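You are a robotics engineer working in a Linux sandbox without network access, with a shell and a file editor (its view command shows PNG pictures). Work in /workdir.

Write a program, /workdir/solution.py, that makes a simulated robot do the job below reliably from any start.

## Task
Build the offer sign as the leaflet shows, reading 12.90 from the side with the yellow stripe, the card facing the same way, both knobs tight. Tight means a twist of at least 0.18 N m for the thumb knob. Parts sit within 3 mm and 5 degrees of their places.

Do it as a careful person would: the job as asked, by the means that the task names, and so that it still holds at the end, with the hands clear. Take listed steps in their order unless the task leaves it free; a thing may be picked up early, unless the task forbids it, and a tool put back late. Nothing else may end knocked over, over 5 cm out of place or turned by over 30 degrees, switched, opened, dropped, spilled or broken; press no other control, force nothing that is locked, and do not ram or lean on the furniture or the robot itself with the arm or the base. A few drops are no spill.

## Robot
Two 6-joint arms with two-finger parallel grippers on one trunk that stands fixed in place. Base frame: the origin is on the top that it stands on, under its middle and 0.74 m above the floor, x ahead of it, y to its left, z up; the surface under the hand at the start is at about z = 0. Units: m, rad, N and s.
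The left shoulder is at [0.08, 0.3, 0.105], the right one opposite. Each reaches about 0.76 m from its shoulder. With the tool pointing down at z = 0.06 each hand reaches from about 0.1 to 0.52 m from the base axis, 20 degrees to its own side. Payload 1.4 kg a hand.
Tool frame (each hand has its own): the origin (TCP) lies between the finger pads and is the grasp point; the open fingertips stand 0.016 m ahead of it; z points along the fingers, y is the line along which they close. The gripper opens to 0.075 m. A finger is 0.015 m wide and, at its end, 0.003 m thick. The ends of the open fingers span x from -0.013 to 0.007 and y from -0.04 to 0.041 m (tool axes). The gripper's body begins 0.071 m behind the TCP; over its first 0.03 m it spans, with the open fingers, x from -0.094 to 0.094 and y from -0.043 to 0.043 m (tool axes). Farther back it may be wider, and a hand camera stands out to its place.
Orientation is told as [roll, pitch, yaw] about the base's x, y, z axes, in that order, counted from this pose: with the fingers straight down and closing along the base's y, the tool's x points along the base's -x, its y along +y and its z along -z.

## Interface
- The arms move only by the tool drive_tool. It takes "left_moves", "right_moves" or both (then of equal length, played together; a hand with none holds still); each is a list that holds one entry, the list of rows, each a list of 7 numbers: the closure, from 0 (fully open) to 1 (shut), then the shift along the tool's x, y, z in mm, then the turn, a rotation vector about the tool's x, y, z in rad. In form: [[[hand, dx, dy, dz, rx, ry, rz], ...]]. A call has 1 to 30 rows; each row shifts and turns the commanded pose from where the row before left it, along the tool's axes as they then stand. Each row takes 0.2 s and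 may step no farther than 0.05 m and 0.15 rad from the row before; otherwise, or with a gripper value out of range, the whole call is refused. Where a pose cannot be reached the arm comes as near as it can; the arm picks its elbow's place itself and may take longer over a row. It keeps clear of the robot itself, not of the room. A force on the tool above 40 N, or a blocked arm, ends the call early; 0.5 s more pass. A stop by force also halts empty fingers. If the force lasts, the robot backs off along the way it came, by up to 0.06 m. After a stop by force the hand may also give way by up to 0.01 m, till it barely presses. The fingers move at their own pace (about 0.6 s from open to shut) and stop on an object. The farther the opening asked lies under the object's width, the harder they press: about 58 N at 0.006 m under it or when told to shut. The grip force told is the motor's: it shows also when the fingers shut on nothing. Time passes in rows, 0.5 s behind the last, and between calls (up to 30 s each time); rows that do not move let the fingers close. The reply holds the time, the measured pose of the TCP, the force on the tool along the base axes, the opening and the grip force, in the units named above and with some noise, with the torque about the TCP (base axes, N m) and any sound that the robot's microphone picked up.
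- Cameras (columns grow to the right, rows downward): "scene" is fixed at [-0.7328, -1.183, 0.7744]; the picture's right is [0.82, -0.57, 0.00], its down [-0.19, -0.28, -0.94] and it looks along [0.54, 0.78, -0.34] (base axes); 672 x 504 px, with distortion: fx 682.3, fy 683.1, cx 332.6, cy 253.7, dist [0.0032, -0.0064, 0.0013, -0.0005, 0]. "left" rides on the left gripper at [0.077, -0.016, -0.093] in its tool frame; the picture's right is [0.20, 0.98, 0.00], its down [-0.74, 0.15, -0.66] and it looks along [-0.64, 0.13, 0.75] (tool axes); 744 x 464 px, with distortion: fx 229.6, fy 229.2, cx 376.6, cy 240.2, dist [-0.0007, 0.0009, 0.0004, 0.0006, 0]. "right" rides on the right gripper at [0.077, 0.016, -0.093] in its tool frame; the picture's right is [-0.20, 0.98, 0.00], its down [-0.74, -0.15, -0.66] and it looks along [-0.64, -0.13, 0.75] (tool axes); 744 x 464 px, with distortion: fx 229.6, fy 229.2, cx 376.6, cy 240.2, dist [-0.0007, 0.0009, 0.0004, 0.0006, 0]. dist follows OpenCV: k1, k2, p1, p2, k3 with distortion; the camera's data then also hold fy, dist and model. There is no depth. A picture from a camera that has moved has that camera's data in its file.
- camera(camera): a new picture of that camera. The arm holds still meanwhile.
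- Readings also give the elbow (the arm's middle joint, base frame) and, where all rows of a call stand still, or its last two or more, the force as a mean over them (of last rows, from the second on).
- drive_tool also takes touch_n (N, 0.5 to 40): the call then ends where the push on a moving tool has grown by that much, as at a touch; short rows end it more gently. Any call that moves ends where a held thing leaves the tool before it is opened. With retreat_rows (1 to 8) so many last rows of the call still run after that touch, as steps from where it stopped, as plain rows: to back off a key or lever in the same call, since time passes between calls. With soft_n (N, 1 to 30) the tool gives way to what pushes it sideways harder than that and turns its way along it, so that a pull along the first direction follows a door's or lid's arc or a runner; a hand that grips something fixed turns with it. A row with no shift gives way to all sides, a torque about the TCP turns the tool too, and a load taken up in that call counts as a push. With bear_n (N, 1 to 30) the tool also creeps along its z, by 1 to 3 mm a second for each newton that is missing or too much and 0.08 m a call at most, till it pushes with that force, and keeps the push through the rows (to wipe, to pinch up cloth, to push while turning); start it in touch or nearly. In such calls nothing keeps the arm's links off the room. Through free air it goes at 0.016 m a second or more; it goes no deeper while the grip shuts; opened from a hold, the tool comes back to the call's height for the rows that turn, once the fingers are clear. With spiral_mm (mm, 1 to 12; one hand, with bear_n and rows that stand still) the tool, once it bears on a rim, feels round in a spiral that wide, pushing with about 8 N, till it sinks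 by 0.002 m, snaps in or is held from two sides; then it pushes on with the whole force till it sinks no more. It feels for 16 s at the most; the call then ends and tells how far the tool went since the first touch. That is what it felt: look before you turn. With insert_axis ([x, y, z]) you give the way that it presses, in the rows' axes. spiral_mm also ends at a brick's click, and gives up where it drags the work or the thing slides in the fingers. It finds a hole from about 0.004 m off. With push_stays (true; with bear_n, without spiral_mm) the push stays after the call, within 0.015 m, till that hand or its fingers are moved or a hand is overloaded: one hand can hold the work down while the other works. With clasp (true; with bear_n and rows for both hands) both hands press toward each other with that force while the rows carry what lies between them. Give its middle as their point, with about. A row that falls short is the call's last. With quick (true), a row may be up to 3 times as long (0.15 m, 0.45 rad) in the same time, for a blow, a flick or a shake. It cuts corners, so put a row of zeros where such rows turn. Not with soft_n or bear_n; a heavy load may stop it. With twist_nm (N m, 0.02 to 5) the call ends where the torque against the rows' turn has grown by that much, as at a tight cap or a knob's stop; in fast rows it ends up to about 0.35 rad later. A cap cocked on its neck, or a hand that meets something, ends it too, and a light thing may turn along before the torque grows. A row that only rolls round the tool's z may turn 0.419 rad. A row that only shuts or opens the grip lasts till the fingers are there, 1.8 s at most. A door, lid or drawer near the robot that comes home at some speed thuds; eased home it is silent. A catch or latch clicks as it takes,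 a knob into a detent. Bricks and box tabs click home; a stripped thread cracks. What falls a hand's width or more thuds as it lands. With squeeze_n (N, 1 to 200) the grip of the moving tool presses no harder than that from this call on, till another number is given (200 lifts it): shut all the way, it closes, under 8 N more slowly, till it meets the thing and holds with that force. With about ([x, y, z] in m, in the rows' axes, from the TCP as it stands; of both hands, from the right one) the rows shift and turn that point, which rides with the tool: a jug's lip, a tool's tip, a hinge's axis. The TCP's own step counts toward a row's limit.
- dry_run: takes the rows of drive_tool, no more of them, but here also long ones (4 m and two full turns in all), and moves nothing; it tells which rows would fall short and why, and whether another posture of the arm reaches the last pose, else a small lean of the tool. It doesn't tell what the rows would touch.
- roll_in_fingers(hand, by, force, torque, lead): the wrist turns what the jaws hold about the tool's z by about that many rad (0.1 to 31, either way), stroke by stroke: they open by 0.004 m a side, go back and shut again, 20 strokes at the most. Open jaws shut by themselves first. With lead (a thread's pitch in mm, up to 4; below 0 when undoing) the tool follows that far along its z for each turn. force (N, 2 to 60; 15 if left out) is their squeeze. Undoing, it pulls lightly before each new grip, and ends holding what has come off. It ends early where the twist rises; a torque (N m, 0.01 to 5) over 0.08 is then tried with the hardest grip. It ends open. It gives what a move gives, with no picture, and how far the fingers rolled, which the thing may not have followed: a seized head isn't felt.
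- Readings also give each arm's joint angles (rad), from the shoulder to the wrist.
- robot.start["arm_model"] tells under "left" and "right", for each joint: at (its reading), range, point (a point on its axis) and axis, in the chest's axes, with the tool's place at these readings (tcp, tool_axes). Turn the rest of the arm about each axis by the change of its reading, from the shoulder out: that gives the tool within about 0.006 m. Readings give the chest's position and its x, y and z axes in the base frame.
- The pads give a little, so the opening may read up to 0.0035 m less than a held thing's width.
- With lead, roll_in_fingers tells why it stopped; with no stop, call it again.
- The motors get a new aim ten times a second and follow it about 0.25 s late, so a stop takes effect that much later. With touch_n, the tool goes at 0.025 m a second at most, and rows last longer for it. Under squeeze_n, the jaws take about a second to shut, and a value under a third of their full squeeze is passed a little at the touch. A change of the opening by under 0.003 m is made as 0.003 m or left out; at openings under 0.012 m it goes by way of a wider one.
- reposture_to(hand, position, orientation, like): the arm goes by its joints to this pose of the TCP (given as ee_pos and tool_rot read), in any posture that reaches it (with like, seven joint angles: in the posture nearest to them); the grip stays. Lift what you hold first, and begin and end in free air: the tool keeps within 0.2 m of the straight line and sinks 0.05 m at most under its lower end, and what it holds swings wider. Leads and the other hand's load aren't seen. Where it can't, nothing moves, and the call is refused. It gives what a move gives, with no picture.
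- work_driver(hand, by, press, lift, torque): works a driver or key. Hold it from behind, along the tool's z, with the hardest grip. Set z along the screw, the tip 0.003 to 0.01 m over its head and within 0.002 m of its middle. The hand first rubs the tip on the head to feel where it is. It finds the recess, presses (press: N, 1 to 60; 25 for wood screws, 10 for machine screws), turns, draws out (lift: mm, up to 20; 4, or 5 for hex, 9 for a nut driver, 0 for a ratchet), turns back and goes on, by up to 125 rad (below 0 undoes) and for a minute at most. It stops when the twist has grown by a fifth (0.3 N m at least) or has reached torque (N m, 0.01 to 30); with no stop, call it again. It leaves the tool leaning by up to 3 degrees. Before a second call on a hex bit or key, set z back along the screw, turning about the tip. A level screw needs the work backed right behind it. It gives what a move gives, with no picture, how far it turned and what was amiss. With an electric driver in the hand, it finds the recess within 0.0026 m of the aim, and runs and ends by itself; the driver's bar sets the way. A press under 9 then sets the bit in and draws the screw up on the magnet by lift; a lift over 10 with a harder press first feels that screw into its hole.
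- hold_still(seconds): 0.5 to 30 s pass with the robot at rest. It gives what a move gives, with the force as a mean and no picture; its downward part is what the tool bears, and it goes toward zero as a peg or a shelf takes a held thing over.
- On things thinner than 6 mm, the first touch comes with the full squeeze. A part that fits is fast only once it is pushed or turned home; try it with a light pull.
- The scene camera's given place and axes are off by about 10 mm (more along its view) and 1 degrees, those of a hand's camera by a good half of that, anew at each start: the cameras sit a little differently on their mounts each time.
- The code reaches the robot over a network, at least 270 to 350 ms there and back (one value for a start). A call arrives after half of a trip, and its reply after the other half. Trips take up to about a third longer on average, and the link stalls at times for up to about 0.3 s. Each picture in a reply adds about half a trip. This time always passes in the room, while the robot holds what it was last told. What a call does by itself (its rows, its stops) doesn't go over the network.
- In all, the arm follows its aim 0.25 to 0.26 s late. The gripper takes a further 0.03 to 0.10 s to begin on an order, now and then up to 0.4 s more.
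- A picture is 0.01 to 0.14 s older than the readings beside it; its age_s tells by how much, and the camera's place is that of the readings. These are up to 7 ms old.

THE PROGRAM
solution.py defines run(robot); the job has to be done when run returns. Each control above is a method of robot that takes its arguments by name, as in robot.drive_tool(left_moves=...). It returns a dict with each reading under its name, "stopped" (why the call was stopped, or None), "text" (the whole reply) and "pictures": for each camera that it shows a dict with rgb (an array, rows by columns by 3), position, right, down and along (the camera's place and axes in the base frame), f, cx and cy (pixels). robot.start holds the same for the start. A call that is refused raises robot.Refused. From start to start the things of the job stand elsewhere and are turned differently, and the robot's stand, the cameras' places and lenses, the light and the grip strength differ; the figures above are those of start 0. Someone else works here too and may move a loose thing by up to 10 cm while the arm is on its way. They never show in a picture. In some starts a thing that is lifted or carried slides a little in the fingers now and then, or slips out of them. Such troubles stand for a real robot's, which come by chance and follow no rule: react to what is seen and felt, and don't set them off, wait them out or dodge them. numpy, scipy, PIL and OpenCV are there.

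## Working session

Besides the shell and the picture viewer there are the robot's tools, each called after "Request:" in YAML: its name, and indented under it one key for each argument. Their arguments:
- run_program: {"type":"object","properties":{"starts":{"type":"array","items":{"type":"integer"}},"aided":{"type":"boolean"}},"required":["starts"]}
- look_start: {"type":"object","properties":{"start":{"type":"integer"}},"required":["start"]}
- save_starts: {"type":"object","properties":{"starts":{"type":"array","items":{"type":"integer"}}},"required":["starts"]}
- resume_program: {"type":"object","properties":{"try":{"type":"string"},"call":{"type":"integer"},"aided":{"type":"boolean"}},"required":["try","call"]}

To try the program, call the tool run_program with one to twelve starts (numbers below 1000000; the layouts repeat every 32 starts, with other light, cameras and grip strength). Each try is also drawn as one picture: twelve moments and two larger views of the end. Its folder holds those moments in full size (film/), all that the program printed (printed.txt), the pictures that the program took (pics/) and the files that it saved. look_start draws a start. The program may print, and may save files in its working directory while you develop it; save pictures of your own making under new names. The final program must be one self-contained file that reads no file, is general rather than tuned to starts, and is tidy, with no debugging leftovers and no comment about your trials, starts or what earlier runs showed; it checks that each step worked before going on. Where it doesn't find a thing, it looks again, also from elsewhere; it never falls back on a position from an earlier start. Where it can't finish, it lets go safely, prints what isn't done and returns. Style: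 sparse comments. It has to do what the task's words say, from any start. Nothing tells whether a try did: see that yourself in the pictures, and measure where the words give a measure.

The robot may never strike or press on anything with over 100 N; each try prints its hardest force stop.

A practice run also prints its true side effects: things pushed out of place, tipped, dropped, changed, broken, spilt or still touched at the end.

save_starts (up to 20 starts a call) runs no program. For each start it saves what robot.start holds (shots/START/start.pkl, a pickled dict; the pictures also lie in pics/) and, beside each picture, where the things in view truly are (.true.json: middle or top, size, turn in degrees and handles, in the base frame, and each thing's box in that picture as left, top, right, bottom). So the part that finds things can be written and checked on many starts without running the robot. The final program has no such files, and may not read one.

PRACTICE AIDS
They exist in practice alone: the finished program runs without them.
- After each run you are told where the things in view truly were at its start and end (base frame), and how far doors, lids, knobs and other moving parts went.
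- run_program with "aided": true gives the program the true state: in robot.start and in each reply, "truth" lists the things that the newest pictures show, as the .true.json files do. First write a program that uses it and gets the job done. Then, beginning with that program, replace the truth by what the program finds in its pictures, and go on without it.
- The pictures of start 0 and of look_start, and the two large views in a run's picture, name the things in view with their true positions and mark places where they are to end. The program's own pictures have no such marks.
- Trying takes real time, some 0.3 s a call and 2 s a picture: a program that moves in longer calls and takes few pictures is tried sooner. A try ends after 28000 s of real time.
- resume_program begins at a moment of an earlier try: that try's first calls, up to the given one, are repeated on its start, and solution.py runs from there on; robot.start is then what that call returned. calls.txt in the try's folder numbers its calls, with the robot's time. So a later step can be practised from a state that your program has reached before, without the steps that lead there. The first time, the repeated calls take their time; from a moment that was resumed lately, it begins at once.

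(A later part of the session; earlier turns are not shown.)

```bash
cd /workdir && cat src/h_plan.py src/i_drive.py src/k_grasp.py
```

```text
# ---------------------------------------------------------------- keeping clear

# The walls and the neighbouring kit, and what is assumed until the table has been looked over,
# all in the frame of the sign's base.
SURROUNDINGS = [block((-2, 2), (0.48, 1.5), (-0.1, 1)), block((-2, -0.87), (-1, 1), (-0.1, 1)),
                block((0.585, 1.6), (-0.08, 0.5), (-0.1, 0.08)), block((0.75, 1.6), (0.2, 0.5), (-0.1, 0.27))]
UNSEEN = [block((-0.8, 0.8), (-0.12, 0.5), (-0.1, 0.165)), block((-0.3, 0.8), (0.26, 0.5), (-0.1, 0.26))]
SHOULDERS = [block((0.01, 0.11), (y - 0.05, y + 0.05), (0.03, 0.16)) for y in (0.3, -0.3)]
# The robot may refuse to bring these balls together.
HAND_BULK = np.array([[-0.028, 0, -0.052, 0.09], [0.075, -0.028, -0.12, 0.03]])
ARM_FEET = grid([0.035], [0.3, -0.3], [0.03], [0.1])
LEVERS = np.array([0.4, 0.4, 0.35, 0.22, 0.2, 0.13])
LOW_THINGS = block((-1, 1), (-1, 1), (-0.1, 0.045))
ROOMY = 0.035
PARK = np.array([1.0, -0.45, 1.4, 1.3, 0, 0])


def mirrored(arm, q):
    """A posture of the left arm, as this arm takes it."""
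    return q * [arm.side, 1, 1, 1, arm.side, arm.side]


def gaps_to_boxes(centres, radii, boxes):
    """How far each ball stays from all boxes, up to ROOMY."""
    points, radii = centres.reshape(-1, 3), np.broadcast_to(radii, centres.shape[:-1]).ravel()
    order, gaps = np.argsort(points[:, 2] - radii), np.full(len(points), ROOMY)
    points, radii = points[order], radii[order]
    lowest, reach = points[:, 2] - radii - ROOMY, radii.max() + ROOMY
    low, high = points.min(0) - reach, points.max(0) + reach
    for T, half in boxes:
        extent = abs(axes(T)) @ half
        if (pos(T) + extent > low).all() and (pos(T) - extent < high).all():
            n = np.searchsorted(lowest, T[2, 3] + extent[2])
            outside = abs((points[:n] - pos(T)) @ axes(T)) - half
            depth = np.minimum(np.maximum(np.maximum(outside[:, 0], outside[:, 1]), outside[:, 2]), 0)
            gaps[:n] = np.minimum(gaps[:n], norm(np.maximum(outside, 0)) + depth - radii[:n])
    return gaps[np.argsort(order)].reshape(centres.shape[:-1])


def gaps_to_balls(centres, radii, others, other_radii):
    square = ((centres ** 2).sum(-1)[..., None] + (others ** 2).sum(-1)[..., None, :]
              - 2 * centres @ others.swapaxes(-1, -2))
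    return (np.sqrt(np.maximum(square, 0)) - other_radii).min(-1) - radii


def gap_to_feet(arm, q):
    bulk = apply(arm.tool(q), HAND_BULK[:, :3] * [1, arm.side, 1])
    return gaps_to_balls(bulk, HAND_BULK[:, 3], ARM_FEET[:, :3], ARM_FEET[:, 3]).min(1)


def posture_pool(arm):
    """Random postures in which the hand is ahead of the robot and points downward."""
    pool = []
    for q in RNG.uniform([-2, -0.9, 0.5, -1.2, -1.3, -1.95], [2, 1.6, 2.7, 1.47, 1.3, 1.95], (25, 10000, 6)):
        tool = shifted(chain(q)[2], arm.home)
        pool.append(q[(tool[:, 2, 3] > 0.06) & (tool[:, 2, 3] < 0.42) & (tool[:, 2, 2] < -0.2) & (tool[:, 0, 3] > 0)])
    return np.vstack(pool)[:25000]


class Planner(Sight):
    """Works out postures and paths that keep the arms clear of everything known."""

    def __init__(self):
        super().__init__()
        self.base = self.add("base", BASE)
        self.unseen = UNSEEN
        self.pools = {arm: posture_pool(arm) for arm in self.arms}
        self.windows = {}

    def other(self, arm):
        return self.arms[arm is self.arms[0]]

    def obstacles(self, skip=()):
        if self.base.T is None:
            return list(FIXTURES)
        return self.boxes(skip) + SHOULDERS + [(self.base.T @ T, half) for T, half in SURROUNDINGS + self.unseen]

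    def clearance(self, arm, q, gap, boxes, load=None, working=False, alone=False):
        """The narrowest gap for each posture; load is a carried thing's points in the tool's frame.

        At work the fingers' gaps count for more than they are. Alone, the other arm is taken to be parked.
        """
        if not len(q):
            return np.zeros(0)
        if len(q) > 400:
            gap = np.broadcast_to(gap, len(q))
            return np.concatenate([self.clearance(arm, q[k], gap[k], boxes, load, working, alone)
                                   for k in np.array_split(np.arange(len(q)), len(q) // 300 + 1)])
        centres, radii = arm.balls(q, gap)
        fingers = 2 * len(FINGER)
        radii = radii + np.r_[np.zeros(fingers + len(PALM)), np.full(LIMB_BALLS, 0.006)]
        upper, upper_radii = centres[:, -LIMB_BALLS:][:, :4], radii[-LIMB_BALLS:][:4]
        hand = np.arange(len(radii) - LIMB_BALLS)
        if load is not None:
            centres = np.concatenate([apply(arm.tool(q), load), centres], 1)
            radii, hand = np.r_[np.zeros(len(load)), radii], np.arange(len(hand) + len(load))
        rest = np.r_[hand, len(hand) + np.arange(2, LIMB_BALLS)]
        around, below = gaps_to_boxes(centres[:, rest], radii[rest], boxes), centres[:, rest, 2] - radii[rest]
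        if working:
            around[:, :fingers] *= 2.2
            below[:, :fingers] *= 6
        gaps = np.minimum(np.minimum(around, below).min(1),
                          gaps_to_balls(centres[:, hand[::3]], radii[hand[::3]], upper, upper_radii).min(1))
        gaps = np.minimum(gaps, 0.02 + gap_to_feet(arm, q) / 3 if working else gap_to_feet(arm, q))
        other = self.other(arm)
        balls, sizes = other.balls(mirrored(other, PARK) if alone else other.q, other.gap)
        near = ((centres > balls.min(0) - 0.14) & (centres < balls.max(0) + 0.14)).all(-1).any(1)
        if near.any():
            kept = np.r_[0:fingers:4, fingers:len(sizes)]
            balls, sizes = balls[kept], sizes[kept]
            if other.held and not alone:
                carried = apply(other.tool(), self.load_of(other))[::2]
                balls, sizes = np.vstack([balls, carried]), np.r_[sizes, np.zeros(len(carried))]
            gaps[near] = np.minimum(gaps[near], gaps_to_balls(centres[near], radii, balls, sizes).min(1) - 0.015)
        return gaps

    def load_of(self, arm):
        return apply(arm.held.T, arm.held.shape.rim) if arm.held else None

    def route(self, arm, goal):
        """Corners of a joint path from the arm's posture to goal, found by growing a tree from either end."""
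        boxes, load, ends = self.obstacles([arm.held]), self.load_of(arm), np.array([arm.goal, goal])
        levers = LEVERS + (0 if load is None else norm(load).max() / 2)
        clear = partial(self.clearance, arm, gap=max(arm.gap, FULL_GAP * (1 - arm.closure)), boxes=boxes, load=load)
        if not within_limits(goal, 0):
            raise Trouble(f"out of the {arm.name} arm's reach")
        if clear(ends, boxes=[LOW_THINGS]).min() > 0.014:
            boxes.append(LOW_THINGS)
        room = clear(ends)

        def lengths(a, b):
            return norm((a[:, None] - b) * levers)

        def free_share(a, b):
            counts = (norm((b - a) * levers) / 0.012).astype(int) + 2
            which = np.repeat(np.arange(len(b)), counts)
            t = np.concatenate([np.arange(1, count + 1) / count for count in counts])
            q = b[which] + (1 - t[:, None]) * (a - b)[which]
            blocked = clear(q) < np.minimum((room + 0.15 * lengths(q, ends)).min(1) - 0.002, margin)
            shares = np.ones(len(b))
            np.minimum.at(shares, which[blocked], (t - 1 / counts[which])[blocked])
            return shares

        def straightened(path):
            path, corners = np.array(path), []
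            while len(path) > 1:
                path = path[1 + max(np.flatnonzero(free_share(path[0], path[1:]) == 1), default=0):]
                corners.append(path[0])
            return corners

        trees = [[[end]] for end in ends]
        for attempt in range(200):
            margin, side = np.interp(attempt, [8, 70], [0.028, 0.012]), attempt % 2
            nodes, others = (np.array([path[-1] for path in trees[k]]) for k in (side, 1 - side))
            gaps = lengths(nodes[-30:], others)
            k = gaps.min(1).argsort()[:6]
            pairs = np.c_[k + len(nodes) - len(gaps), gaps.argmin(1)[k]]
            for a, b in pairs[free_share(nodes[pairs[:, 0]], others[pairs[:, 1]]) == 1][:1]:
                return straightened((trees[side][a] + trees[1 - side][b][::-1])[::1 - 2 * side])
            origins = nodes[RNG.integers(len(nodes), size=24)]
            tools, steps = arm.tool(origins[:8]), RNG.uniform(0, 0.08, (2, 8, 1))
            targets = np.vstack([arm.solve(shifted(tools, steps[0] * EZ - steps[1] * tools[:, :3, 2])),
                                 origins[8:] + 0.35 * RNG.normal(size=(16, 6)), RNG.choice(self.pools[arm], 6),
                                 mirrored(arm, PARK)])
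            targets = targets[within_limits(targets)]
            gaps = lengths(targets, nodes)
            parents = gaps.argmin(1)
            steps = (targets - nodes[parents]) * np.minimum(0.15 / (gaps.min(1) + 1e-6), 1)[:, None]
            shares = free_share(nodes[parents], nodes[parents] + steps)
            trees[side] += [trees[side][k] + [nodes[k] + share * step]
                            for k, share, step in zip(parents, shares, steps) if share > 0.3]
        raise Trouble(f"no free way for the {arm.name} arm")

    def viewpoint(self, arm, points, merit, skip=(), taboo=()):
        """The posture from which the arm's camera sees points best, and its worth; taboo are further boxes.

        merit turns what shows (postures by points) and the rays from the points to the camera into a worth.
        """
        pool, picture = RNG.permutation(self.pools[arm])[:2500000 // len(points)], self.windows[arm]

        def view(q):
            cameras = arm.tool(q) @ arm.lens()
            shown = picture.lookup(picture.window, picture.pixels(apply(inv(cameras), points)))
            return shown, pos(cameras)[:, None] - points, q

        def worth(shown, rays, q):
            return merit(shown, rays, q) - 0.06 * norm((q - arm.goal) * LEVERS)

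        pool = pool[np.argsort(-np.concatenate([worth(*view(q)) for q in np.array_split(pool, 16)]))]
        boxes, load, free = self.obstacles([arm.held]) + list(taboo), self.load_of(arm), []
        for q in np.array_split(pool[:3000], 15):
            if len(free) < 60:
                free += list(q[self.clearance(arm, q, FULL_GAP, boxes, load) > 0.03])
        if not free:
            return arm.goal, -np.inf
        shown, rays, q = view(np.array(free[:80]))
        boxes, other = self.boxes([*skip, arm.held]), self.other(arm)
        own, sizes = arm.balls(q, FULL_GAP)
        for row, eye, centres in zip(shown, rays[:, 0] + points[0], own):
            balls = np.vstack([np.c_[centres, sizes][-LIMB_BALLS:], np.column_stack(other.balls(other.q, other.gap))])
            row *= ~(behind(eye, points, boxes, 0.001) | behind_balls(eye, points, balls))
        worths = worth(shown, rays, q)
        return q[worths.argmax()], worths.max()
# ---------------------------------------------------------------- driving

def rows_through(q):
    poses = chain(q)[2]
    steps = inv(poses[:-1]) @ poses[1:]
    return np.c_[pos(steps) / MM, log_rot(axes(steps))]


class Driver:
    """Sends joint paths as rows, leading each joint by the lag that its friction causes."""

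    def __init__(self, robot, arms):
        self.robot, self.arms, self.reply = robot, arms, None
        self.take(robot.hold_still(seconds=1.5))
        self.tool_from_camera = {arm: inv(camera_told(robot.camera(camera=arm.name)["pictures"][arm.name]))
                                 @ pose_told(self.reply, arm.name) for arm in arms}

    def take(self, reply):
        self.reply = reply
        for arm in self.arms:
            arm.read(reply)
        return reply

    def picture(self, arm):
        shot = self.robot.camera(camera=arm.name)["pictures"][arm.name]
        arm.read_pose(camera_told(shot) @ self.tool_from_camera[arm])
        return Picture(arm, self.arms, shot)

    def anchor(self, arm, aim):
        """Rows only add to the commanded pose, and one that falls short offsets it; this sets it outright."""
        for q in (aim, arm.q):
            T = shifted(chain(q)[2], arm.home)
            like = np.insert(q * [-arm.side, 1, 1, 1, arm.side, arm.side] + [0, 0, 0, 0, np.pi / 2, 0], 2, 0)
            angles = Rotation.from_matrix(axes(T) @ DOWN).as_euler("xyz")
            with suppress(self.robot.Refused):
                self.take(self.robot.reposture_to(hand=arm.name, position=pos(T).tolist(),
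                                                  orientation=angles.tolist(), like=like.tolist()))
                break
        arm.aim, arm.goal, arm.lean = q.copy(), arm.q.copy(), np.zeros(6)

    def send(self, arm, aims, rest=2, **options):
        path = [arm.aim]
        for aim in np.clip([*aims] + [aims[-1]] * rest, LOW + 0.004, HIGH - 0.004):
            for count in itertools.count(1):
                rows = rows_through(np.linspace(path[-1], aim, count + 1))
                if norm(rows[:, :3]).max() < 49 and norm(rows[:, 3:]).max() < 0.148:
                    break
            path += list(np.linspace(path[-1], aim, count + 1)[1:])
        path, later = np.array(path[:31]), path[31:]
        rows = np.c_[np.full(len(path) - 1, arm.closure), rows_through(path)].round(9)
        self.command(arm, moves=[rows.tolist()], **options)
        arm.aim = path[-1]
        if "out of reach" in self.reply["text"]:
            self.anchor(arm, arm.q)
        if later:
            self.send(arm, later, 0, **options)

    def command(self, arm, moves, **options):
        try:
            stopped = self.take(self.robot.drive_tool(**{arm.name + "_moves": moves}, **options))["stopped"]
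        except self.robot.Refused as refusal:
            stopped = refusal
        if stopped or arm.has_lost():
            self.anchor(arm, arm.q)
            raise Astray(arm.held) if arm.has_lost() else Trouble(f"the {arm.name} arm stopped: {stopped}")

    def allows(self, arm, q):
        """Whether the robot's guard against touching its own body lets an arm take a posture."""
        rows = np.c_[np.zeros(12), rows_through(np.linspace(arm.aim, q, 13))].round(9)
        with suppress(self.robot.Refused):
            text = self.robot.dry_run(**{arm.name + "_moves": [rows.tolist()]})["text"]
            return not ("robot's body" in text and "no clear posture" in text)
        return True

    def follow(self, arm, goals, push=None, rest=2, **options):
        """Take the joints through goals. With push, a lead for their aims, the hand is meant to touch."""
        aims, start, end = [], arm.q, goals[-1]
        busy = abs(np.array(goals) - start).max(0) > 0.0015
        for goal in goals:
            step = goal - arm.goal
            arm.lean = busy * np.where(abs(step) > 1e-4, np.sign(step), arm.lean)
            arm.way = np.clip(arm.way + busy * step / 0.002, -1, 1)
            aims.append(self.neutral(arm, goal) + arm.lean * arm.lag)
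            arm.goal = goal
        self.send(arm, np.array(aims) + (0 if push is None else push), rest, **options)
< truncated 41 characters >chain(end)[2][2, 3]
        if push is None or beyond and not np.any(push):
            miss = np.clip(end - arm.q, -0.012, 0.012) * abs(arm.lean) * (abs(arm.q - start) > 0.002)
            arm.bias = np.clip(arm.bias + 0.4 * miss, -0.02, 0.02)
            arm.lag = np.clip(arm.lag + 0.25 * miss * arm.lean, 0.5 * FRICTION_LAG, 1.8 * FRICTION_LAG)
        arm.goal = arm.q.copy()

    def travel(self, arm, corners):
        if abs(corners[-1] - arm.q).max() > 0.5:
            self.anchor(arm, arm.q)
        goals, last = [], arm.goal
        for corner in corners:
            poses = chain(np.linspace(last, corner, 9))[2]
            steps = between(poses[:-1], poses[1:])
            count = 3 + int(8 * max(norm(steps[:, :3]).max() / 0.04, norm(steps[:, 3:]).max() / 0.13))
            pace = np.minimum(np.minimum(np.arange(count), np.arange(count)[::-1]) * 0.45 + 0.25, 1)
            goals += list(last + (corner - last) * (pace.cumsum() / pace.sum())[:, None])
            last = corner
        self.follow(arm, goals)

    def rise(self, arm):
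        """Straight up from wherever the hand is, pitching it only as far as the wrist needs."""
        T = chain(arm.q)[2]
        pitches = exp_rot(np.arange(0, 1.2, 0.03)[:, None] * -chain(arm.q)[1][1])
        goals = []
        for lift in np.arange(0.02, max(0.245 - T[2, 3], 0.03), 0.02):
            q = joint_angles(frame(pos(T) + lift * EZ, pitches @ axes(T)))
            goals += list(q[within_limits(q)][:1])
        self.anchor(arm, goals[0] if goals else arm.q)
        if goals:
            self.follow(arm, goals)

    def reach(self, arm, poses):
        """Joint goals that take the tool through poses."""
        way = np.clip(arm.way + (arm.solve(poses[-1], arm.way) - arm.q) / 0.002, -1, 1)
        goals = arm.solve(np.array(poses), way)
        if not within_limits(goals, -0.01).all():
            raise Trouble(f"out of the {arm.name} arm's reach")
        return goals

    def line(self, arm, T, pace=0.004, push=None):
        """Straight to T, at so many metres a row."""
        start = arm.tool()
        step = between(start, T)
        count = int(max(norm(step[:3]), norm(step[3:]) / 8) / pace) + 2
        self.follow(arm, self.reach(arm, nudged(start, step * np.linspace(0, 1, count + 1)[1:, None])), push)

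    def lead(self, arm, q, force, point):
        """How far the aims must lead for the hand to push with force at a point of the tool's frame."""
        return arm.jacobian(q).T @ np.r_[force, np.cross(apply(arm.tool(q), point), force)] / STIFFNESS

    def neutral(self, arm, q):
        """The aim that would hold the arm at q if its joints had no friction."""
        return q + arm.bias + (self.lead(arm, q, arm.held.shape.weight * EZ, pos(arm.held.T)) if arm.held else 0)

    def settle(self, arm, T, points, tolerance, tries=6):
        """Jog sticking joints with short pulses till points of the tool lie as they would at T."""
        extra = np.full(6, 0.005)
        for _ in range(tries):
            if norm(apply(arm.tool(), points) - apply(T, points)).max() < tolerance:
                return True
            goal, start = self.reach(arm, [T])[0], arm.q
            way = np.sign(goal - start) * (abs(goal - start) > [0.001, 0.001, 0.001, 0.0015, 0.0015, 0.002])
            self.send(arm, self.neutral(arm, goal) + np.outer([1, 0], way * (arm.lag + extra)), rest=1)
            share = (arm.q - start) * way / np.maximum(abs(goal - start), 1e-4)
            extra += abs(way) * np.select([share < 0.3, share > 1.6], [0.003, -0.003], 0)
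            arm.way = np.clip(arm.way + (arm.q - start) / 0.002, -1, 1)
            arm.goal, arm.lean = arm.q.copy(), np.zeros(6)
        return False

    def grip(self, arm, gap, squeeze=200):
        arm.closure, arm.lean = float(np.clip(1 - gap / FULL_GAP, 0, 1)), np.zeros(6)
        self.send(arm, [self.neutral(arm, arm.q)], rest=4 if gap else 8, squeeze_n=squeeze)
        arm.goal = arm.q.copy()
# ---------------------------------------------------------------- choosing a grasp

TIP = np.array([0, 0, 0.016])
PAD = grid(np.linspace(-0.006, 0.006, 4), [0], np.linspace(0, 0.015, 5))
OPENING, TIGHTEST = 0.012, 0.005


class Grasps:
    """Poses of the tool in a part's frame, with the width between the fingers and a cost for each."""

    def __init__(self, shape):
        found = []
        for face, (across, centre, half, tips) in enumerate(self.faces(shape)):
            spins = across @ rot(1, np.radians(np.arange(0, 360, 7.5))) @ DOWN
            turns = np.concatenate([spins, spins @ rot(2, np.pi)])
            for tip in centre + tips @ across.T:
                tools = frame(tip - turned(turns, TIP), turns)
                share = (abs((apply(tools, PAD) - centre) @ across) <= half).all(-1).mean(1)
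                found += [(tools[k], 2 * half[1], 0.8 * (1 - share[k]) + 2.5 * norm(tip), 100 * face + k)
                          for k in np.flatnonzero(share > 0.4)]
        poses, widths, costs, kinds = map(np.array, zip(*found))
        boxes = [(frame(box[:3]), box[3:]) for box in shape.boxes]
        palm = np.vstack([PALM, PALM * [1, -1, 1, 1]])
        fits = gaps_to_boxes(apply(poses, palm[:, :3]), palm[:, 3], boxes).min(1) > 0.01
        self.poses, self.widths, self.costs, self.kinds = poses[fits], widths[fits], costs[fits], kinds[fits]
        self.central = self.various(norm(apply(self.poses, TIP) - shape.boxes[0, :3]), None)

    def various(self, costs, count):
        """The cheapest grasps that differ in their direction."""
        order = np.argsort(costs)[:np.isfinite(costs).sum()]
        return order[np.sort(np.unique(self.kinds[order], return_index=True)[1])][:count]

    @staticmethod
    def faces(shape):
        """Pairs of faces to pinch: their axes (y across), centre, half size and places for the fingertips."""
        centre, half = shape.boxes[0, :3], shape.boxes[0, 3:]
        if shape is KNOB:
            for across in rot(2, np.arange(6) * np.pi / 6):
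                yield across, centre, np.array([0.014, 0.014, 0.0075]), grid([0], [0], [-0.005, -0.007, 0])
        elif shape is POST:
            for across in rot(2, np.array([0, QUARTER])):
                yield across, centre, half, grid([-0.004, 0, 0.004], [0], np.arange(-0.025, 0.062, 0.017))
        elif shape is CARD:
            yield np.eye(3), centre, half, grid(np.arange(-4, 5) * 0.017, [0], [0.017, 0.004, -0.01])
        elif shape.size[0] > 0.1:
            yield np.eye(3), centre, half, grid(np.linspace(-0.11, 0.11, 21), [0], np.array([3.2, 5, 7]) * MM - half[2])
        else:
            heights = [-0.012, -0.002, 0.007, 0.013]
            yield np.eye(3), centre, half, grid(spaced(2 * half[0], 0.009, 1), [0], heights)
            yield rot(2, QUARTER), centre, half[[1, 0, 2]], grid([-0.003, 0, 0.003], [0], heights)


@cache
def grasps_of(shape):
    return Grasps(shape)


Plan = namedtuple("Plan", "cost arm grasp width seat")
LIFT = np.array([0.028 * EZ, 0 * EZ])


class Seat:
    """Where a part is let go, in the frame of what bears it, and the offsets by which it gets there."""

    def __init__(self, bearer, local, path=LIFT, cost=0, final=True):
        self.bearer, self.local, self.path, self.cost, self.final = bearer, local, np.array(path), cost, final

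    def place(self):
        return self.bearer.T @ self.local

    def poses(self):
        return self.bearer.T @ shifted(self.local, self.path)


def lifted(T):
    return np.array([shifted(T, lift) for lift in LIFT])


class Grasper(Reader):
    """Finds grasps that serve both where a part is and where it has to go."""

    def hold_costs(self, arm, thing, path, among=slice(None)):
        """What it costs to hold a thing with each of the grasps all along a path; inf if it can't be."""
        grasps, boxes = grasps_of(thing.shape), self.obstacles([thing])
        poses, widths = (inv(thing.T)[None], arm.gap) if thing.arm else (grasps.poses[among], grasps.widths[among])
        tools = path[..., None, :, :] @ poses
        widths = np.broadcast_to(widths, tools.shape[1:-2]).ravel()
        stages = tools.reshape(len(path), -1, 4, 4)
        costs = np.where(stages[0, :, 2, 2] > 0.05, np.inf, 0)
        for stage in stages:
            left = np.flatnonzero(costs < np.inf)
            costs[left[~within_limits(arm.solve(stage[left]))]] = np.inf
        for stage, opening in [(stages[-1], OPENING)] + [(stage, 0) for stage in stages]:
            left = np.flatnonzero(costs < np.inf)
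            q = arm.solve(stage[left])
            room = self.clearance(arm, q, widths[left] + opening, boxes, working=True, alone=True)
            slack = np.minimum(np.minimum(q - LOW, HIGH - q).min(1), (q[:, 2] - ELBOW_BEND - 0.15) / 2)
            far = ramp(norm(pos(stage[left])[:, :2] - arm.home[:2]), 0.3, 0.7)
            cost = 1.5 * ramp(room, 0.02, TIGHTEST) ** 2 + ramp(slack, 0.25, 0.04) ** 2 + 0.6 * far
            costs[left] = np.where(room > TIGHTEST, np.maximum(costs[left], cost), np.inf)
        return costs.reshape(tools.shape[1:-2])

    def way_out(self, arm, thing, T, tool, gap, alone=True):
        """A tool pose clear of a thing at T, with a free straight way to it from the given one."""
        boxes = self.obstacles([thing]) + thing.boxes(T)
        along, back = tool[:3, 0], -tool[:3, 2]
        clearance = partial(self.clearance, arm, gap=gap, boxes=boxes, alone=alone)
        least = min(TIGHTEST, clearance(arm.solve(tool[None]), working=True)[0] - 0.001)
        best = None, 0.007
        for way in (unit(EZ + back), back, EZ, unit(back + along), unit(back - along), along, -along):
            poses = shifted(tool, np.arange(1, 9)[:, None] * 0.01 * way)
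            q = arm.solve(poses)
            count = np.cumprod(within_limits(q, 0.02)).sum()
            count = np.cumprod(clearance(q[:count], working=True) > least).sum()
            for pose, room in zip(poses, clearance(q[:count])):
                if room > best[1] + 0.001:
                    best = pose, room
                if room > 0.018:
                    return pose
        return best[0]

    def best_plan(self, thing, options):
        """The cheapest of (cost, arm, grasp's index, seat) whose approach and retreat are free too."""
        grasps = grasps_of(thing.shape)
        for cost, arm, k, seat in sorted(options, key=lambda option: option[0])[:60]:
            grasp, width, ends = grasps.poses[k], grasps.widths[k], np.array([thing.T, seat.poses()[-1]])
            if cost < np.inf and all(self.way_out(arm, thing, T, T @ grasp, width + OPENING) is not None for T in ends):
                q = arm.solve(ends @ grasp)
                if all(self.drive.allows(arm, each) for each in q[gap_to_feet(arm, q) < 0.03]):
                    return Plan(cost, arm, grasp, width, seat)
        return None

    def free_spots(self, thing, turns):
        """Poses in which a thing can be set down on the table, clear of all else."""
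        places = grid(np.arange(0.08, 0.62, 0.035), np.arange(-0.7, 0.7, 0.035), [0])
        places = places[self.on_bench(places) & (np.minimum(*(norm(places - arm.home) for arm in self.arms)) < 0.5)]
        rests = RNG.choice(thing.shape.resting(turns), 2500)
        poses = frame(places[RNG.integers(len(places), size=2500)], rot(2, RNG.uniform(0, 2 * np.pi, 2500))) @ rests
        room = gaps_to_boxes(apply(poses, thing.shape.rim), 0, self.obstacles([thing])).min(1)
        return poses[room > 0.022][:500]

    def onward_costs(self, thing, spots, ahead, regrasps):
        """What it costs to go on from each spot, by way of so many other spots at most; ahead tells it for each grasp."""
        grasps, onward, tables = grasps_of(thing.shape), np.full(len(spots), np.inf), []
        for arm, costs in ahead.items():
            among = np.r_[grasps.various(costs, 10), grasps.central[:None if regrasps else 0]]
            tables.append((costs[among], grasps.costs[among] + 3, self.hold_costs(arm, thing, lifted(spots), among)))
        for straight, again, holds in tables * (1 + 2 * regrasps):
            held = np.minimum(straight, again + (onward[:, None] + holds).min(0, initial=np.inf) if regrasps else np.inf)
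            onward = np.minimum(onward, (held + holds).min(1, initial=np.inf))
        return onward

    def misgivings(self, arm, tools):
        """Extra cost for grasps like those that have been tried already."""
        return sum(ramp(norm(between(tool, tools) * [8, 8, 8, 1, 1, 1]), 0.6, 0.1) for each, tool in self.tried if each is arm)

    def plan(self, thing, seats, by_table=False):
        """A plan that takes a thing to one of seats, or else one that sets it down where it is fewer grasps from them."""
        grasps = grasps_of(thing.shape)
        fetch = {arm: grasps.costs + self.misgivings(arm, thing.T @ grasps.poses)
                 + self.hold_costs(arm, thing, lifted(thing.T)) for arm in self.arms}
        bring = {arm: np.array([seat.cost + self.hold_costs(arm, thing, seat.poses()) for seat in seats])
                 for arm in self.arms}
        totals = {arm: fetch[arm] + bring[arm].min(0) for arm in self.arms}
        direct = self.best_plan(thing, [(totals[arm][k], arm, k, seats[bring[arm][:, k].argmin()])
                                        for arm in self.arms for k in np.argsort(totals[arm])[:60] if not by_table])
        ahead = {arm: grasps.costs + costs.min(0) for arm, costs in bring.items()}
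        upright, floor = thing.T[2, 2] > 0.9, min(map(np.min, ahead.values()))
        if thing.shape in IN_HOLDER and upright or direct and direct.cost < floor + 1.3:
            return direct
        if min(map(np.min, fetch.values())) == np.inf:
            return None
        usual, any_way = stances_of(thing.shape)
        for turns, regrasps in ((usual, 0), (usual if upright else np.vstack([usual, usual, any_way]), 2)):
            spots = self.free_spots(thing, turns)[:300 if regrasps else 500]
            onward = self.onward_costs(thing, spots, ahead, regrasps)
            handy = np.argsort(onward)[:np.isfinite(onward).sum()]
            for k in range(0, len(handy), 60):
                options = self.set_down_options(thing, fetch, spots[handy[k:k + 60]], 2 * onward[handy[k:k + 60]])
                plan = self.best_plan(thing, [o for o in options if not direct or o[0] + 0.5 < 2 * direct.cost])
                if plan or direct:
                    return plan or direct
        return direct

    def set_down_options(self, thing, fetch, spots, costs):
        seats, options = [Seat(self.base, inv(self.base.T) @ spot, final=False) for spot in spots], []
        for arm in self.arms:
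            among = grasps_of(thing.shape).various(fetch[arm], 50)
            totals = costs[:, None] + fetch[arm][among] + self.hold_costs(arm, thing, lifted(spots), among)
            options += [(totals[i, k], arm, among[k], seats[i]) for i, k in np.argwhere(totals < np.inf)]
        return options
```

```bash
cd /workdir && cat src/m_handle.py src/n_seats.py src/p_knobs.py
```

```text
# ---------------------------------------------------------------- picking up and putting down

IN_HAND = np.array([1.5, 0.3, 1.5, 10, 30, 10]) * 1e-3
SLIDING = np.array([6, 0.3, 6, 15, 130, 15]) * 1e-3
SEATED = np.array([1, 0.7, 1, 10, 5, 10]) * 1e-3
UNSEATED = np.array([2, 2, 4, 40, 25, 25]) * 1e-3
PADS = frame(TIP)
WIGGLES = 0.002, 0.0035, 0.005


def foot_points(shape):
    return grid([-0.5, 0.5], [0], [-0.5]) * shape.size


class Handler(Grasper):
    """Takes parts up and brings them to their seats, guided by the cameras."""

    def __init__(self, robot):
        super().__init__(robot)
        self.built, self.trusted, self.unread, self.tried = set(), set(), set(), []

    def stand_off(self, arm, T, lift):
        """A posture that keeps the tool by about lift above T."""
        inward = unit((arm.home - pos(T)) * [1, 1, 0])
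        ways = np.array([EZ, EZ + 0.5 * inward, EZ + inward, 0.6 * EZ, 0.6 * EZ + inward, 0.3 * EZ])
        q = arm.solve(shifted(T, lift * ways))
        q = q[within_limits(q)]
        q = q[self.clearance(arm, q, arm.gap, self.obstacles([arm.held]), self.load_of(arm)) > 0.015]
        return q[0] if len(q) else arm.solve(T)

    def loose_things(self):
        return [thing for thing in self.known() if not thing.arm and thing.T[2, 3] < 0.03
                and thing not in (self.base, self.leaflet, *self.built, *self.stowed)]

    def check_table(self, arm, target):
        """Look whether the target, and the loose things about it, are still in their places."""
        loose = [thing for thing in self.loose_things()
                 if norm(pos(thing.T) - pos(target.T)) < 0.13 + thing.shape.size[0] / 2]
        picture = self.snap(arm)
        self.take_in(picture, skip=loose)
        shares = {thing: self.locate(thing, [picture], thing.scatter(ON_TABLE)) for thing in loose}
        note("check", [min(shares[thing], default=-1) for thing in sorted(loose, key=lambda t: t is not target)], target)
        for thing in loose:
            if min(shares[thing], default=1) < (0.35 if thing is target else 0.2) and thing not in self.trusted:
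                raise Astray(thing)

    def approach(self, arm, thing, grasp):
        """Bring the open fingers around a thing, looking at it on the way."""
        def entry():
            T = self.way_out(arm, thing, thing.T, thing.T @ grasp, arm.gap)
            if T is None:
                raise Trouble(f"no way in to the {thing.name}")
            return T

        self.go(arm, self.stand_off(arm, entry(), max(0.075 - apply(entry(), TIP)[2], 0.03)))
        self.check_table(arm, thing)
        self.go(arm, arm.solve(entry()))
        self.check_table(arm, thing)
        start = arm.tool()
        self.drive.line(arm, thing.T @ grasp, push=0)
        if norm(pos(arm.tool()) - pos(thing.T @ grasp)) > 0.011:
            self.drive.line(arm, start, push=0)
            raise Trouble(f"the hand does not get to the {thing.name}")

    def fetch(self, thing, plan):
        arm, drive = plan.arm, self.drive
        self.tried.append((arm, thing.T @ plan.grasp))
        self.park(self.other(arm))
        drive.grip(arm, plan.width + OPENING)
        self.approach(arm, thing, plan.grasp)
        note("at", self.look(arm)[thing], thing)
        drive.settle(arm, thing.T @ plan.grasp, TIP[None], 0.0012, tries=3)
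        drive.grip(arm, 0, 30 if thing in (self.card, *self.tiles) else 200)
        note("gap", arm.gap, None)
        if not max(plan.width - 0.005, plan.width / 3) < arm.gap < plan.width + 0.003:
            drive.grip(arm, max(plan.width, arm.gap) + OPENING)
            self.withdraw(arm, thing)
            raise Astray(thing)
        slip = between(PADS, inv(arm.tool()) @ thing.T @ plan.grasp @ PADS) * [1, 0, 1, 0, 1, 0]
        self.put(thing, nudged(PADS, slip) @ inv(plan.grasp @ PADS), IN_HAND, arm, TIP)
        arm.held, arm.held_gap = thing, arm.gap
        self.stowed = [each for each in self.stowed if each is not thing]
        drive.line(arm, shifted(arm.tool(), LIFT[0]))
        note("lifted", self.look(arm)[thing], thing)

    def watch(self, arm, seat):
        """Bring the other arm's camera to where it sees the held thing meet its seat, across this arm's view."""
        thing, watcher = arm.held, self.other(arm)
        corners = grid([-0.5, 0, 0.5], [-0.5, 0.5], [-0.5, 0, 0.5]) * (thing.shape.size + 0.004)
        points = np.vstack([apply(thing.pose(), corners), *apply(seat.poses()[[0, 1]], corners[::3] + 0.004 * EZ)])
        own_ray = unit(pos(arm.tool() @ arm.lens()) - points.mean(0))

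        def merit(shown, rays, q):
            ray = rays.mean(1)
            return (3.5 * shown.mean(1) * ramp(norm(ray), 0.75, 0.2) * (0.3 + 0.7 * norm(np.cross(unit(ray), own_ray)))
                    * ramp(unit(ray)[:, 2], 1.2, 0.7) * ramp(pos(watcher.tool(q))[:, 2], 0.04, 0.16))

        centres, radii = arm.balls(self.drive.reach(arm, seat.poses()[[0, -1]] @ inv(thing.T)), FULL_GAP)
        taboo = [(frame(centre), np.full(3, radius))
                 for balls in centres for centre, radius in zip(balls, radii) if radius > 0.015]
        q, worth = self.viewpoint(watcher, points, merit, [thing], taboo)
        note("watch", worth, None)
        if worth > 0.3:
            self.visit(watcher, q)

    def look_with_both(self, arm, thing):
        """Measure a thing that is held, or has just been let go, with both cameras. Gives the shares that they find."""
        keep(self, arm, thing)
        pictures = [self.snap(each) for each in (self.other(arm), arm)]
        for picture in pictures:
            self.take_in(picture, skip=[thing])
        if thing.arm:
            self.loosen(thing, thing.scatter(IN_HAND / 2, TIP))
        shares = self.locate(thing, pictures, thing.scatter(SLIDING, TIP) if thing.arm else thing.scatter(UNSEATED))
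        note("both", shares, thing)
        return shares

    def align(self, arm, seat):
        thing = arm.held
        points = foot_points(thing.shape)
        for _ in range(4):
            self.look_with_both(arm, thing)
            T = seat.poses()[0]
            if norm((apply(thing.pose(), points) - apply(T, points)) * [1, 1, 0.3]).max() < 0.0009:
                break
            self.drive.settle(arm, T @ inv(thing.T), apply(thing.T, points), 0.0007)

    def above(self, arm, T):
        """How far the held thing's foot is above where it would be at T."""
        points = foot_points(arm.held.shape)
        return (apply(arm.held.pose(), points) - apply(T, points))[:, 2].mean()

    def wiggle(self, arm, T, radius, depth=0.004):
        """Circle the held thing about its place, bearing down lightly, so that it drops in where it fits."""
        thing = arm.held
        level = shifted(T, (self.above(arm, T) - depth) * EZ)
        angles = np.arange(29) * np.pi / 4 + RNG.uniform(0, 2 * np.pi)
        size = np.interp(np.arange(29), [0, 20, 24, 28], [0.2, 1, 1, 0]) * radius
        moves = np.zeros((29, 6))
        moves[:, :3] = size[:, None] * rot(2, angles)[..., 0] * [0.5 if thing in self.tiles else 1, 1, 1] @ axes(T).T
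        moves[:, 5] = size * np.sin(0.37 * angles) * min(1 / thing.shape.size[0], 12)
        self.drive.follow(arm, self.drive.reach(arm, nudged(level, moves) @ inv(thing.T)), push=0, rest=1)

    def work_in(self, arm, T):
        """Wiggle the held thing down to T, in wider circles while it does not sink."""
        lowest, misses = self.above(arm, T), 0
        while self.above(arm, T) > 0.003:
            if misses == len(WIGGLES):
                raise Trouble(f"the {arm.held.name} does not go in")
            self.wiggle(arm, T, WIGGLES[misses])
            note(" wiggled", self.above(arm, T), arm.held)
            misses += 1
            if self.above(arm, T) < lowest - 0.0015:
                lowest, misses = self.above(arm, T), 0

    def lower(self, arm, seat):
        thing = arm.held
        for k in range(1, len(seat.path)):
            T = seat.poses()[k]
            self.drive.line(arm, shifted(T, -0.002 * EZ * (seat.path[k, 2] == 0)) @ inv(thing.T), 0.002, push=0)
            if seat.path[k, 0] != seat.path[k - 1, 0] and seat.path[k, 2] > 0:
                self.drive.settle(arm, T @ inv(thing.T), apply(thing.T, foot_points(thing.shape)), 0.0012, tries=3)
            note("down %.3f" % seat.path[k][2], self.above(arm, T), thing)
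            self.work_in(arm, T)

    def back_out(self, arm, seat):
        """Lift the held thing straight off a seat that it is on."""
        way = pos(seat.poses()[0]) - pos(arm.held.pose())
        if norm(way[:2]) < 0.015 and way[2] > 0.002:
            self.drive.line(arm, shifted(arm.tool(), way[2] * EZ), 0.003, push=0)

    def withdraw(self, arm, thing):
        T = self.way_out(arm, thing, thing.T, arm.tool(), arm.gap, alone=False)
        self.drive.line(arm, shifted(arm.tool(), -0.025 * arm.tool()[:3, 2]) if T is None else T)

    def release(self, arm, T, spread):
        thing, arm.held = arm.held, None
        self.put(thing, T, spread)
        self.drive.grip(arm, arm.gap + OPENING + 0.002)
        self.withdraw(arm, thing)

    def insert(self, arm, seat):
        """Put the held thing into its seat, let go, and see that it has stayed there."""
        thing = arm.held
        self.back_out(arm, seat)
        self.go(arm, self.stand_off(arm, seat.poses()[0] @ inv(thing.T), 0.025))
        self.watch(arm, seat)
        self.look_with_both(arm, thing)
        self.go(arm, self.drive.reach(arm, [seat.poses()[0] @ inv(thing.T)])[0])
        self.align(arm, seat)
        self.lower(arm, seat)
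        along = apply(inv(seat.place()), pos(thing.pose())) * EX if thing in self.tiles else np.zeros(3)
        self.release(arm, seat.place() @ frame(along), SEATED)
        for tile in self.built.intersection(self.tiles) if thing in self.tiles else ():
            self.loosen(tile, np.outer(*2 * [np.r_[0.0015 * tile.T[:3, 0], 0, 0, 0]]))
        shares = self.look_with_both(arm, thing) or [0]
        if max(shares) < 0.72 and np.mean(shares) < 0.55:
            raise Astray(thing)

    def set_down(self, arm, seat):
        thing = arm.held
        self.go(arm, self.stand_off(arm, seat.poses()[0] @ inv(thing.T), 0.02))
        self.watch(arm, seat)
        self.look_with_both(arm, thing)
        self.go(arm, self.drive.reach(arm, [seat.poses()[0] @ inv(thing.T)])[0])
        self.drive.line(arm, shifted(seat.place(), -0.002 * EZ) @ inv(thing.T), 0.003, push=0)
        self.release(arm, seat.place(), ON_TABLE)
        self.check_table(arm, thing)
# ---------------------------------------------------------------- where the parts go

TILE_PLACES = dict(zip(PRICE, np.array([-63.5, -30, -3.5, 23.5, 60.5]) * MM))
FEET = {POST: 0.014, TILE_RAIL: 0.04, CARD_RAIL: 0.094, CARD: 0.105, TOP_RAIL: 0.162, KNOB: 0.179}
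FEET.update(dict.fromkeys(TILES.values(), 0.048))
SHOULDER, STUD_TOP, KNOB_HOME = 0.162, 0.184, 0.184


def place(shape, x=0, yaw=0):
    """A part's place in the frame of the base."""
    return frame((x, 0, FEET[shape] + (shape.size[2] - BASE.size[2]) / 2), rot(2, yaw))


def rises(*heights):
    return np.outer(heights, EZ)


def post_seats(base, x):
    return [Seat(base, place(POST, x, yaw), rises(0.03, 0.015, 0)) for yaw in np.arange(4) * QUARTER]


def rail_seats(base, shape, drops):
    heights = np.r_[STUD_TOP + np.array([0.007, -0.007]), SHOULDER - np.arange(0.007, 0.2, 0.025)]
    heights -= FEET[shape]
    return [Seat(base, place(shape, 0, yaw), rises(*heights[heights > drop + 0.004], drop), 25 * drop)
            for yaw in (0, np.pi) for drop in drops]


def tile_seats(rail, mark):
    """A tile comes down clear of its inner neighbour and closes up to it; the outer ones push the row together."""
    shape, x = TILES[mark], TILE_PLACES[mark]
    clear, push = 0.006 * np.sign(x) * (mark != "."), -0.0015 * np.sign(x) * (mark in "10")
    path = [(clear, 0, 0.056), (clear, 0, 0.01), (push, 0, 0.01), (push / 2, 0, 0)]
    return [Seat(rail, inv(place(TILE_RAIL)) @ place(shape, x), path)]


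def card_seats(rail):
    return [Seat(rail, inv(place(CARD_RAIL)) @ place(CARD), rises(0.014, 0))]


def knob_seats(base, x):
    return [Seat(base, place(KNOB, x, yaw), rises(0.012, 0)) for yaw in np.arange(12) * np.pi / 6]


def holder_seats(holder, shape):
    return [Seat(holder, frame(spot, rot(2, yaw)), rises(0.03, 0.015, 0)) for spot in IN_HOLDER.get(shape, ())
            for yaw in np.arange(0, 4, 1 if shape is POST else 2) * QUARTER]
# ---------------------------------------------------------------- turning the knobs

KNOB_GAP, LIGHT_GRIP, TIGHT = 0.04, 8, 0.32
SINKING = np.array([0, 0, 0.6, 0, 0, 0]) * 1e-3


class Turner(Handler):
    """Runs a knob down with a grip that slips when it seats, then twists it tight by the wrist's torque."""

    def stroke_for(self, knob):
        """The arm, its grasp and the yaws of the longest clockwise stroke about the knob."""
        boxes, yaws, strokes = self.obstacles([knob]), np.arange(0, -4 * np.pi, -0.1), []
        for arm, tilt in itertools.product(self.arms, np.arange(-0.8, 0.81, 0.1)):
            grasp = frame(0.004 * EZ, rot(1, tilt) @ DOWN) @ frame(-0.009 * EZ)
            q = arm.solve(frame(pos(knob.T), rot(2, yaws)) @ grasp)
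            free = within_limits(q, 0.08)
            free[free] = self.clearance(arm, q[free], KNOB_GAP, boxes, working=True, alone=True) > TIGHTEST
            runs = np.split(np.arange(len(yaws)), np.flatnonzero(np.diff(free)) + 1)
            strokes += [(0.1 * len(run) - abs(tilt), arm, grasp, yaws[run]) for run in runs if free[run].sum() > 6]
        if not strokes:
            raise Failure("a knob is out of reach for turning")
        return max(strokes, key=lambda stroke: stroke[0])[1:]

    def twist(self, arm, knob, step):
        """Turn on about the knob in small steps, giving the wrist's torque about the upright after each."""
        start, centre = arm.tool(), frame(pos(knob.T))
        for k in itertools.count(1):
            goals = self.drive.reach(arm, [centre @ frame(R=rot(2, -step * k)) @ inv(centre) @ start])
            self.drive.follow(arm, goals, push=1e-9)
            arm.goal = goals[-1]
            yield self.drive.reply[arm.name + "_wrist_torque"][2]

    def twists_tight(self, arm, knob, idle, room):
        """Twist the firmly held knob for as long as it resists; whether it took the torque wanted."""
        last = 0
        for k, torque in zip(range(int(room / 0.04)), self.twist(arm, knob, 0.04)):
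            note("twist", torque - idle, None)
            if min(torque - idle, last + 0.05) > TIGHT:
                return True
            if k >= 3 and torque - idle < 0.08:
                break
            last = torque - idle
        return False

    def tighten(self, knob):
        (arm, grasp, yaws), drive = self.stroke_for(knob), self.drive
        note("stroke " + arm.name, [yaws[0], yaws[-1], grasp[2, 0]], knob)
        self.park(self.other(arm))
        drive.grip(arm, KNOB_GAP)
        knob.T = frame(pos(knob.T), rot(2, yaws[0]))
        self.approach(arm, knob, grasp)
        idle, tight = np.median(list(itertools.islice(self.twist(arm, knob, 0.04), 6))[2:]), False
        note("idle", idle, None)

        def tools(angles):
            return frame(pos(knob.T), rot(2, angles)) @ grasp

        drive.line(arm, tools(yaws[0]))
        for turns in np.arange(0, 11, (yaws[0] - yaws[-1]) / 2 / np.pi):
            self.loosen(knob, knob.scatter(SINKING))
            note("turn %.1f" % turns, self.look(arm)[knob], knob)
            drive.settle(arm, tools(yaws[0]), 0.009 * EZ[None], 0.0012, tries=2)
            firm = turns > 4 or knob.T[2, 3] < KNOB_HOME + 0.001
            drive.grip(arm, 0, 200 if firm else LIGHT_GRIP)
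            if arm.gap < 0.02:
                drive.grip(arm, KNOB_GAP)
                self.withdraw(arm, knob)
                raise Astray(knob)
            tight = firm and self.twists_tight(arm, knob, idle, min(yaws[0] - yaws[-1], 0.8))
            if tight:
                break
            goals = drive.reach(arm, tools(yaws[2 * firm:]))
            drive.follow(arm, goals, np.array([drive.lead(arm, q, -3 * EZ, TIP) for q in goals]), squeeze_n=LIGHT_GRIP)
            drive.grip(arm, KNOB_GAP)
            drive.follow(arm, drive.reach(arm, tools(yaws[::-1])))
        drive.grip(arm, KNOB_GAP)
        self.withdraw(arm, knob)
        self.loosen(knob, knob.scatter(SINKING))
        note("turned", self.look(arm)[knob], knob)
        if not tight or knob.T[2, 3] > KNOB_HOME + 0.003:
            raise Trouble("the knob does not tighten")
```

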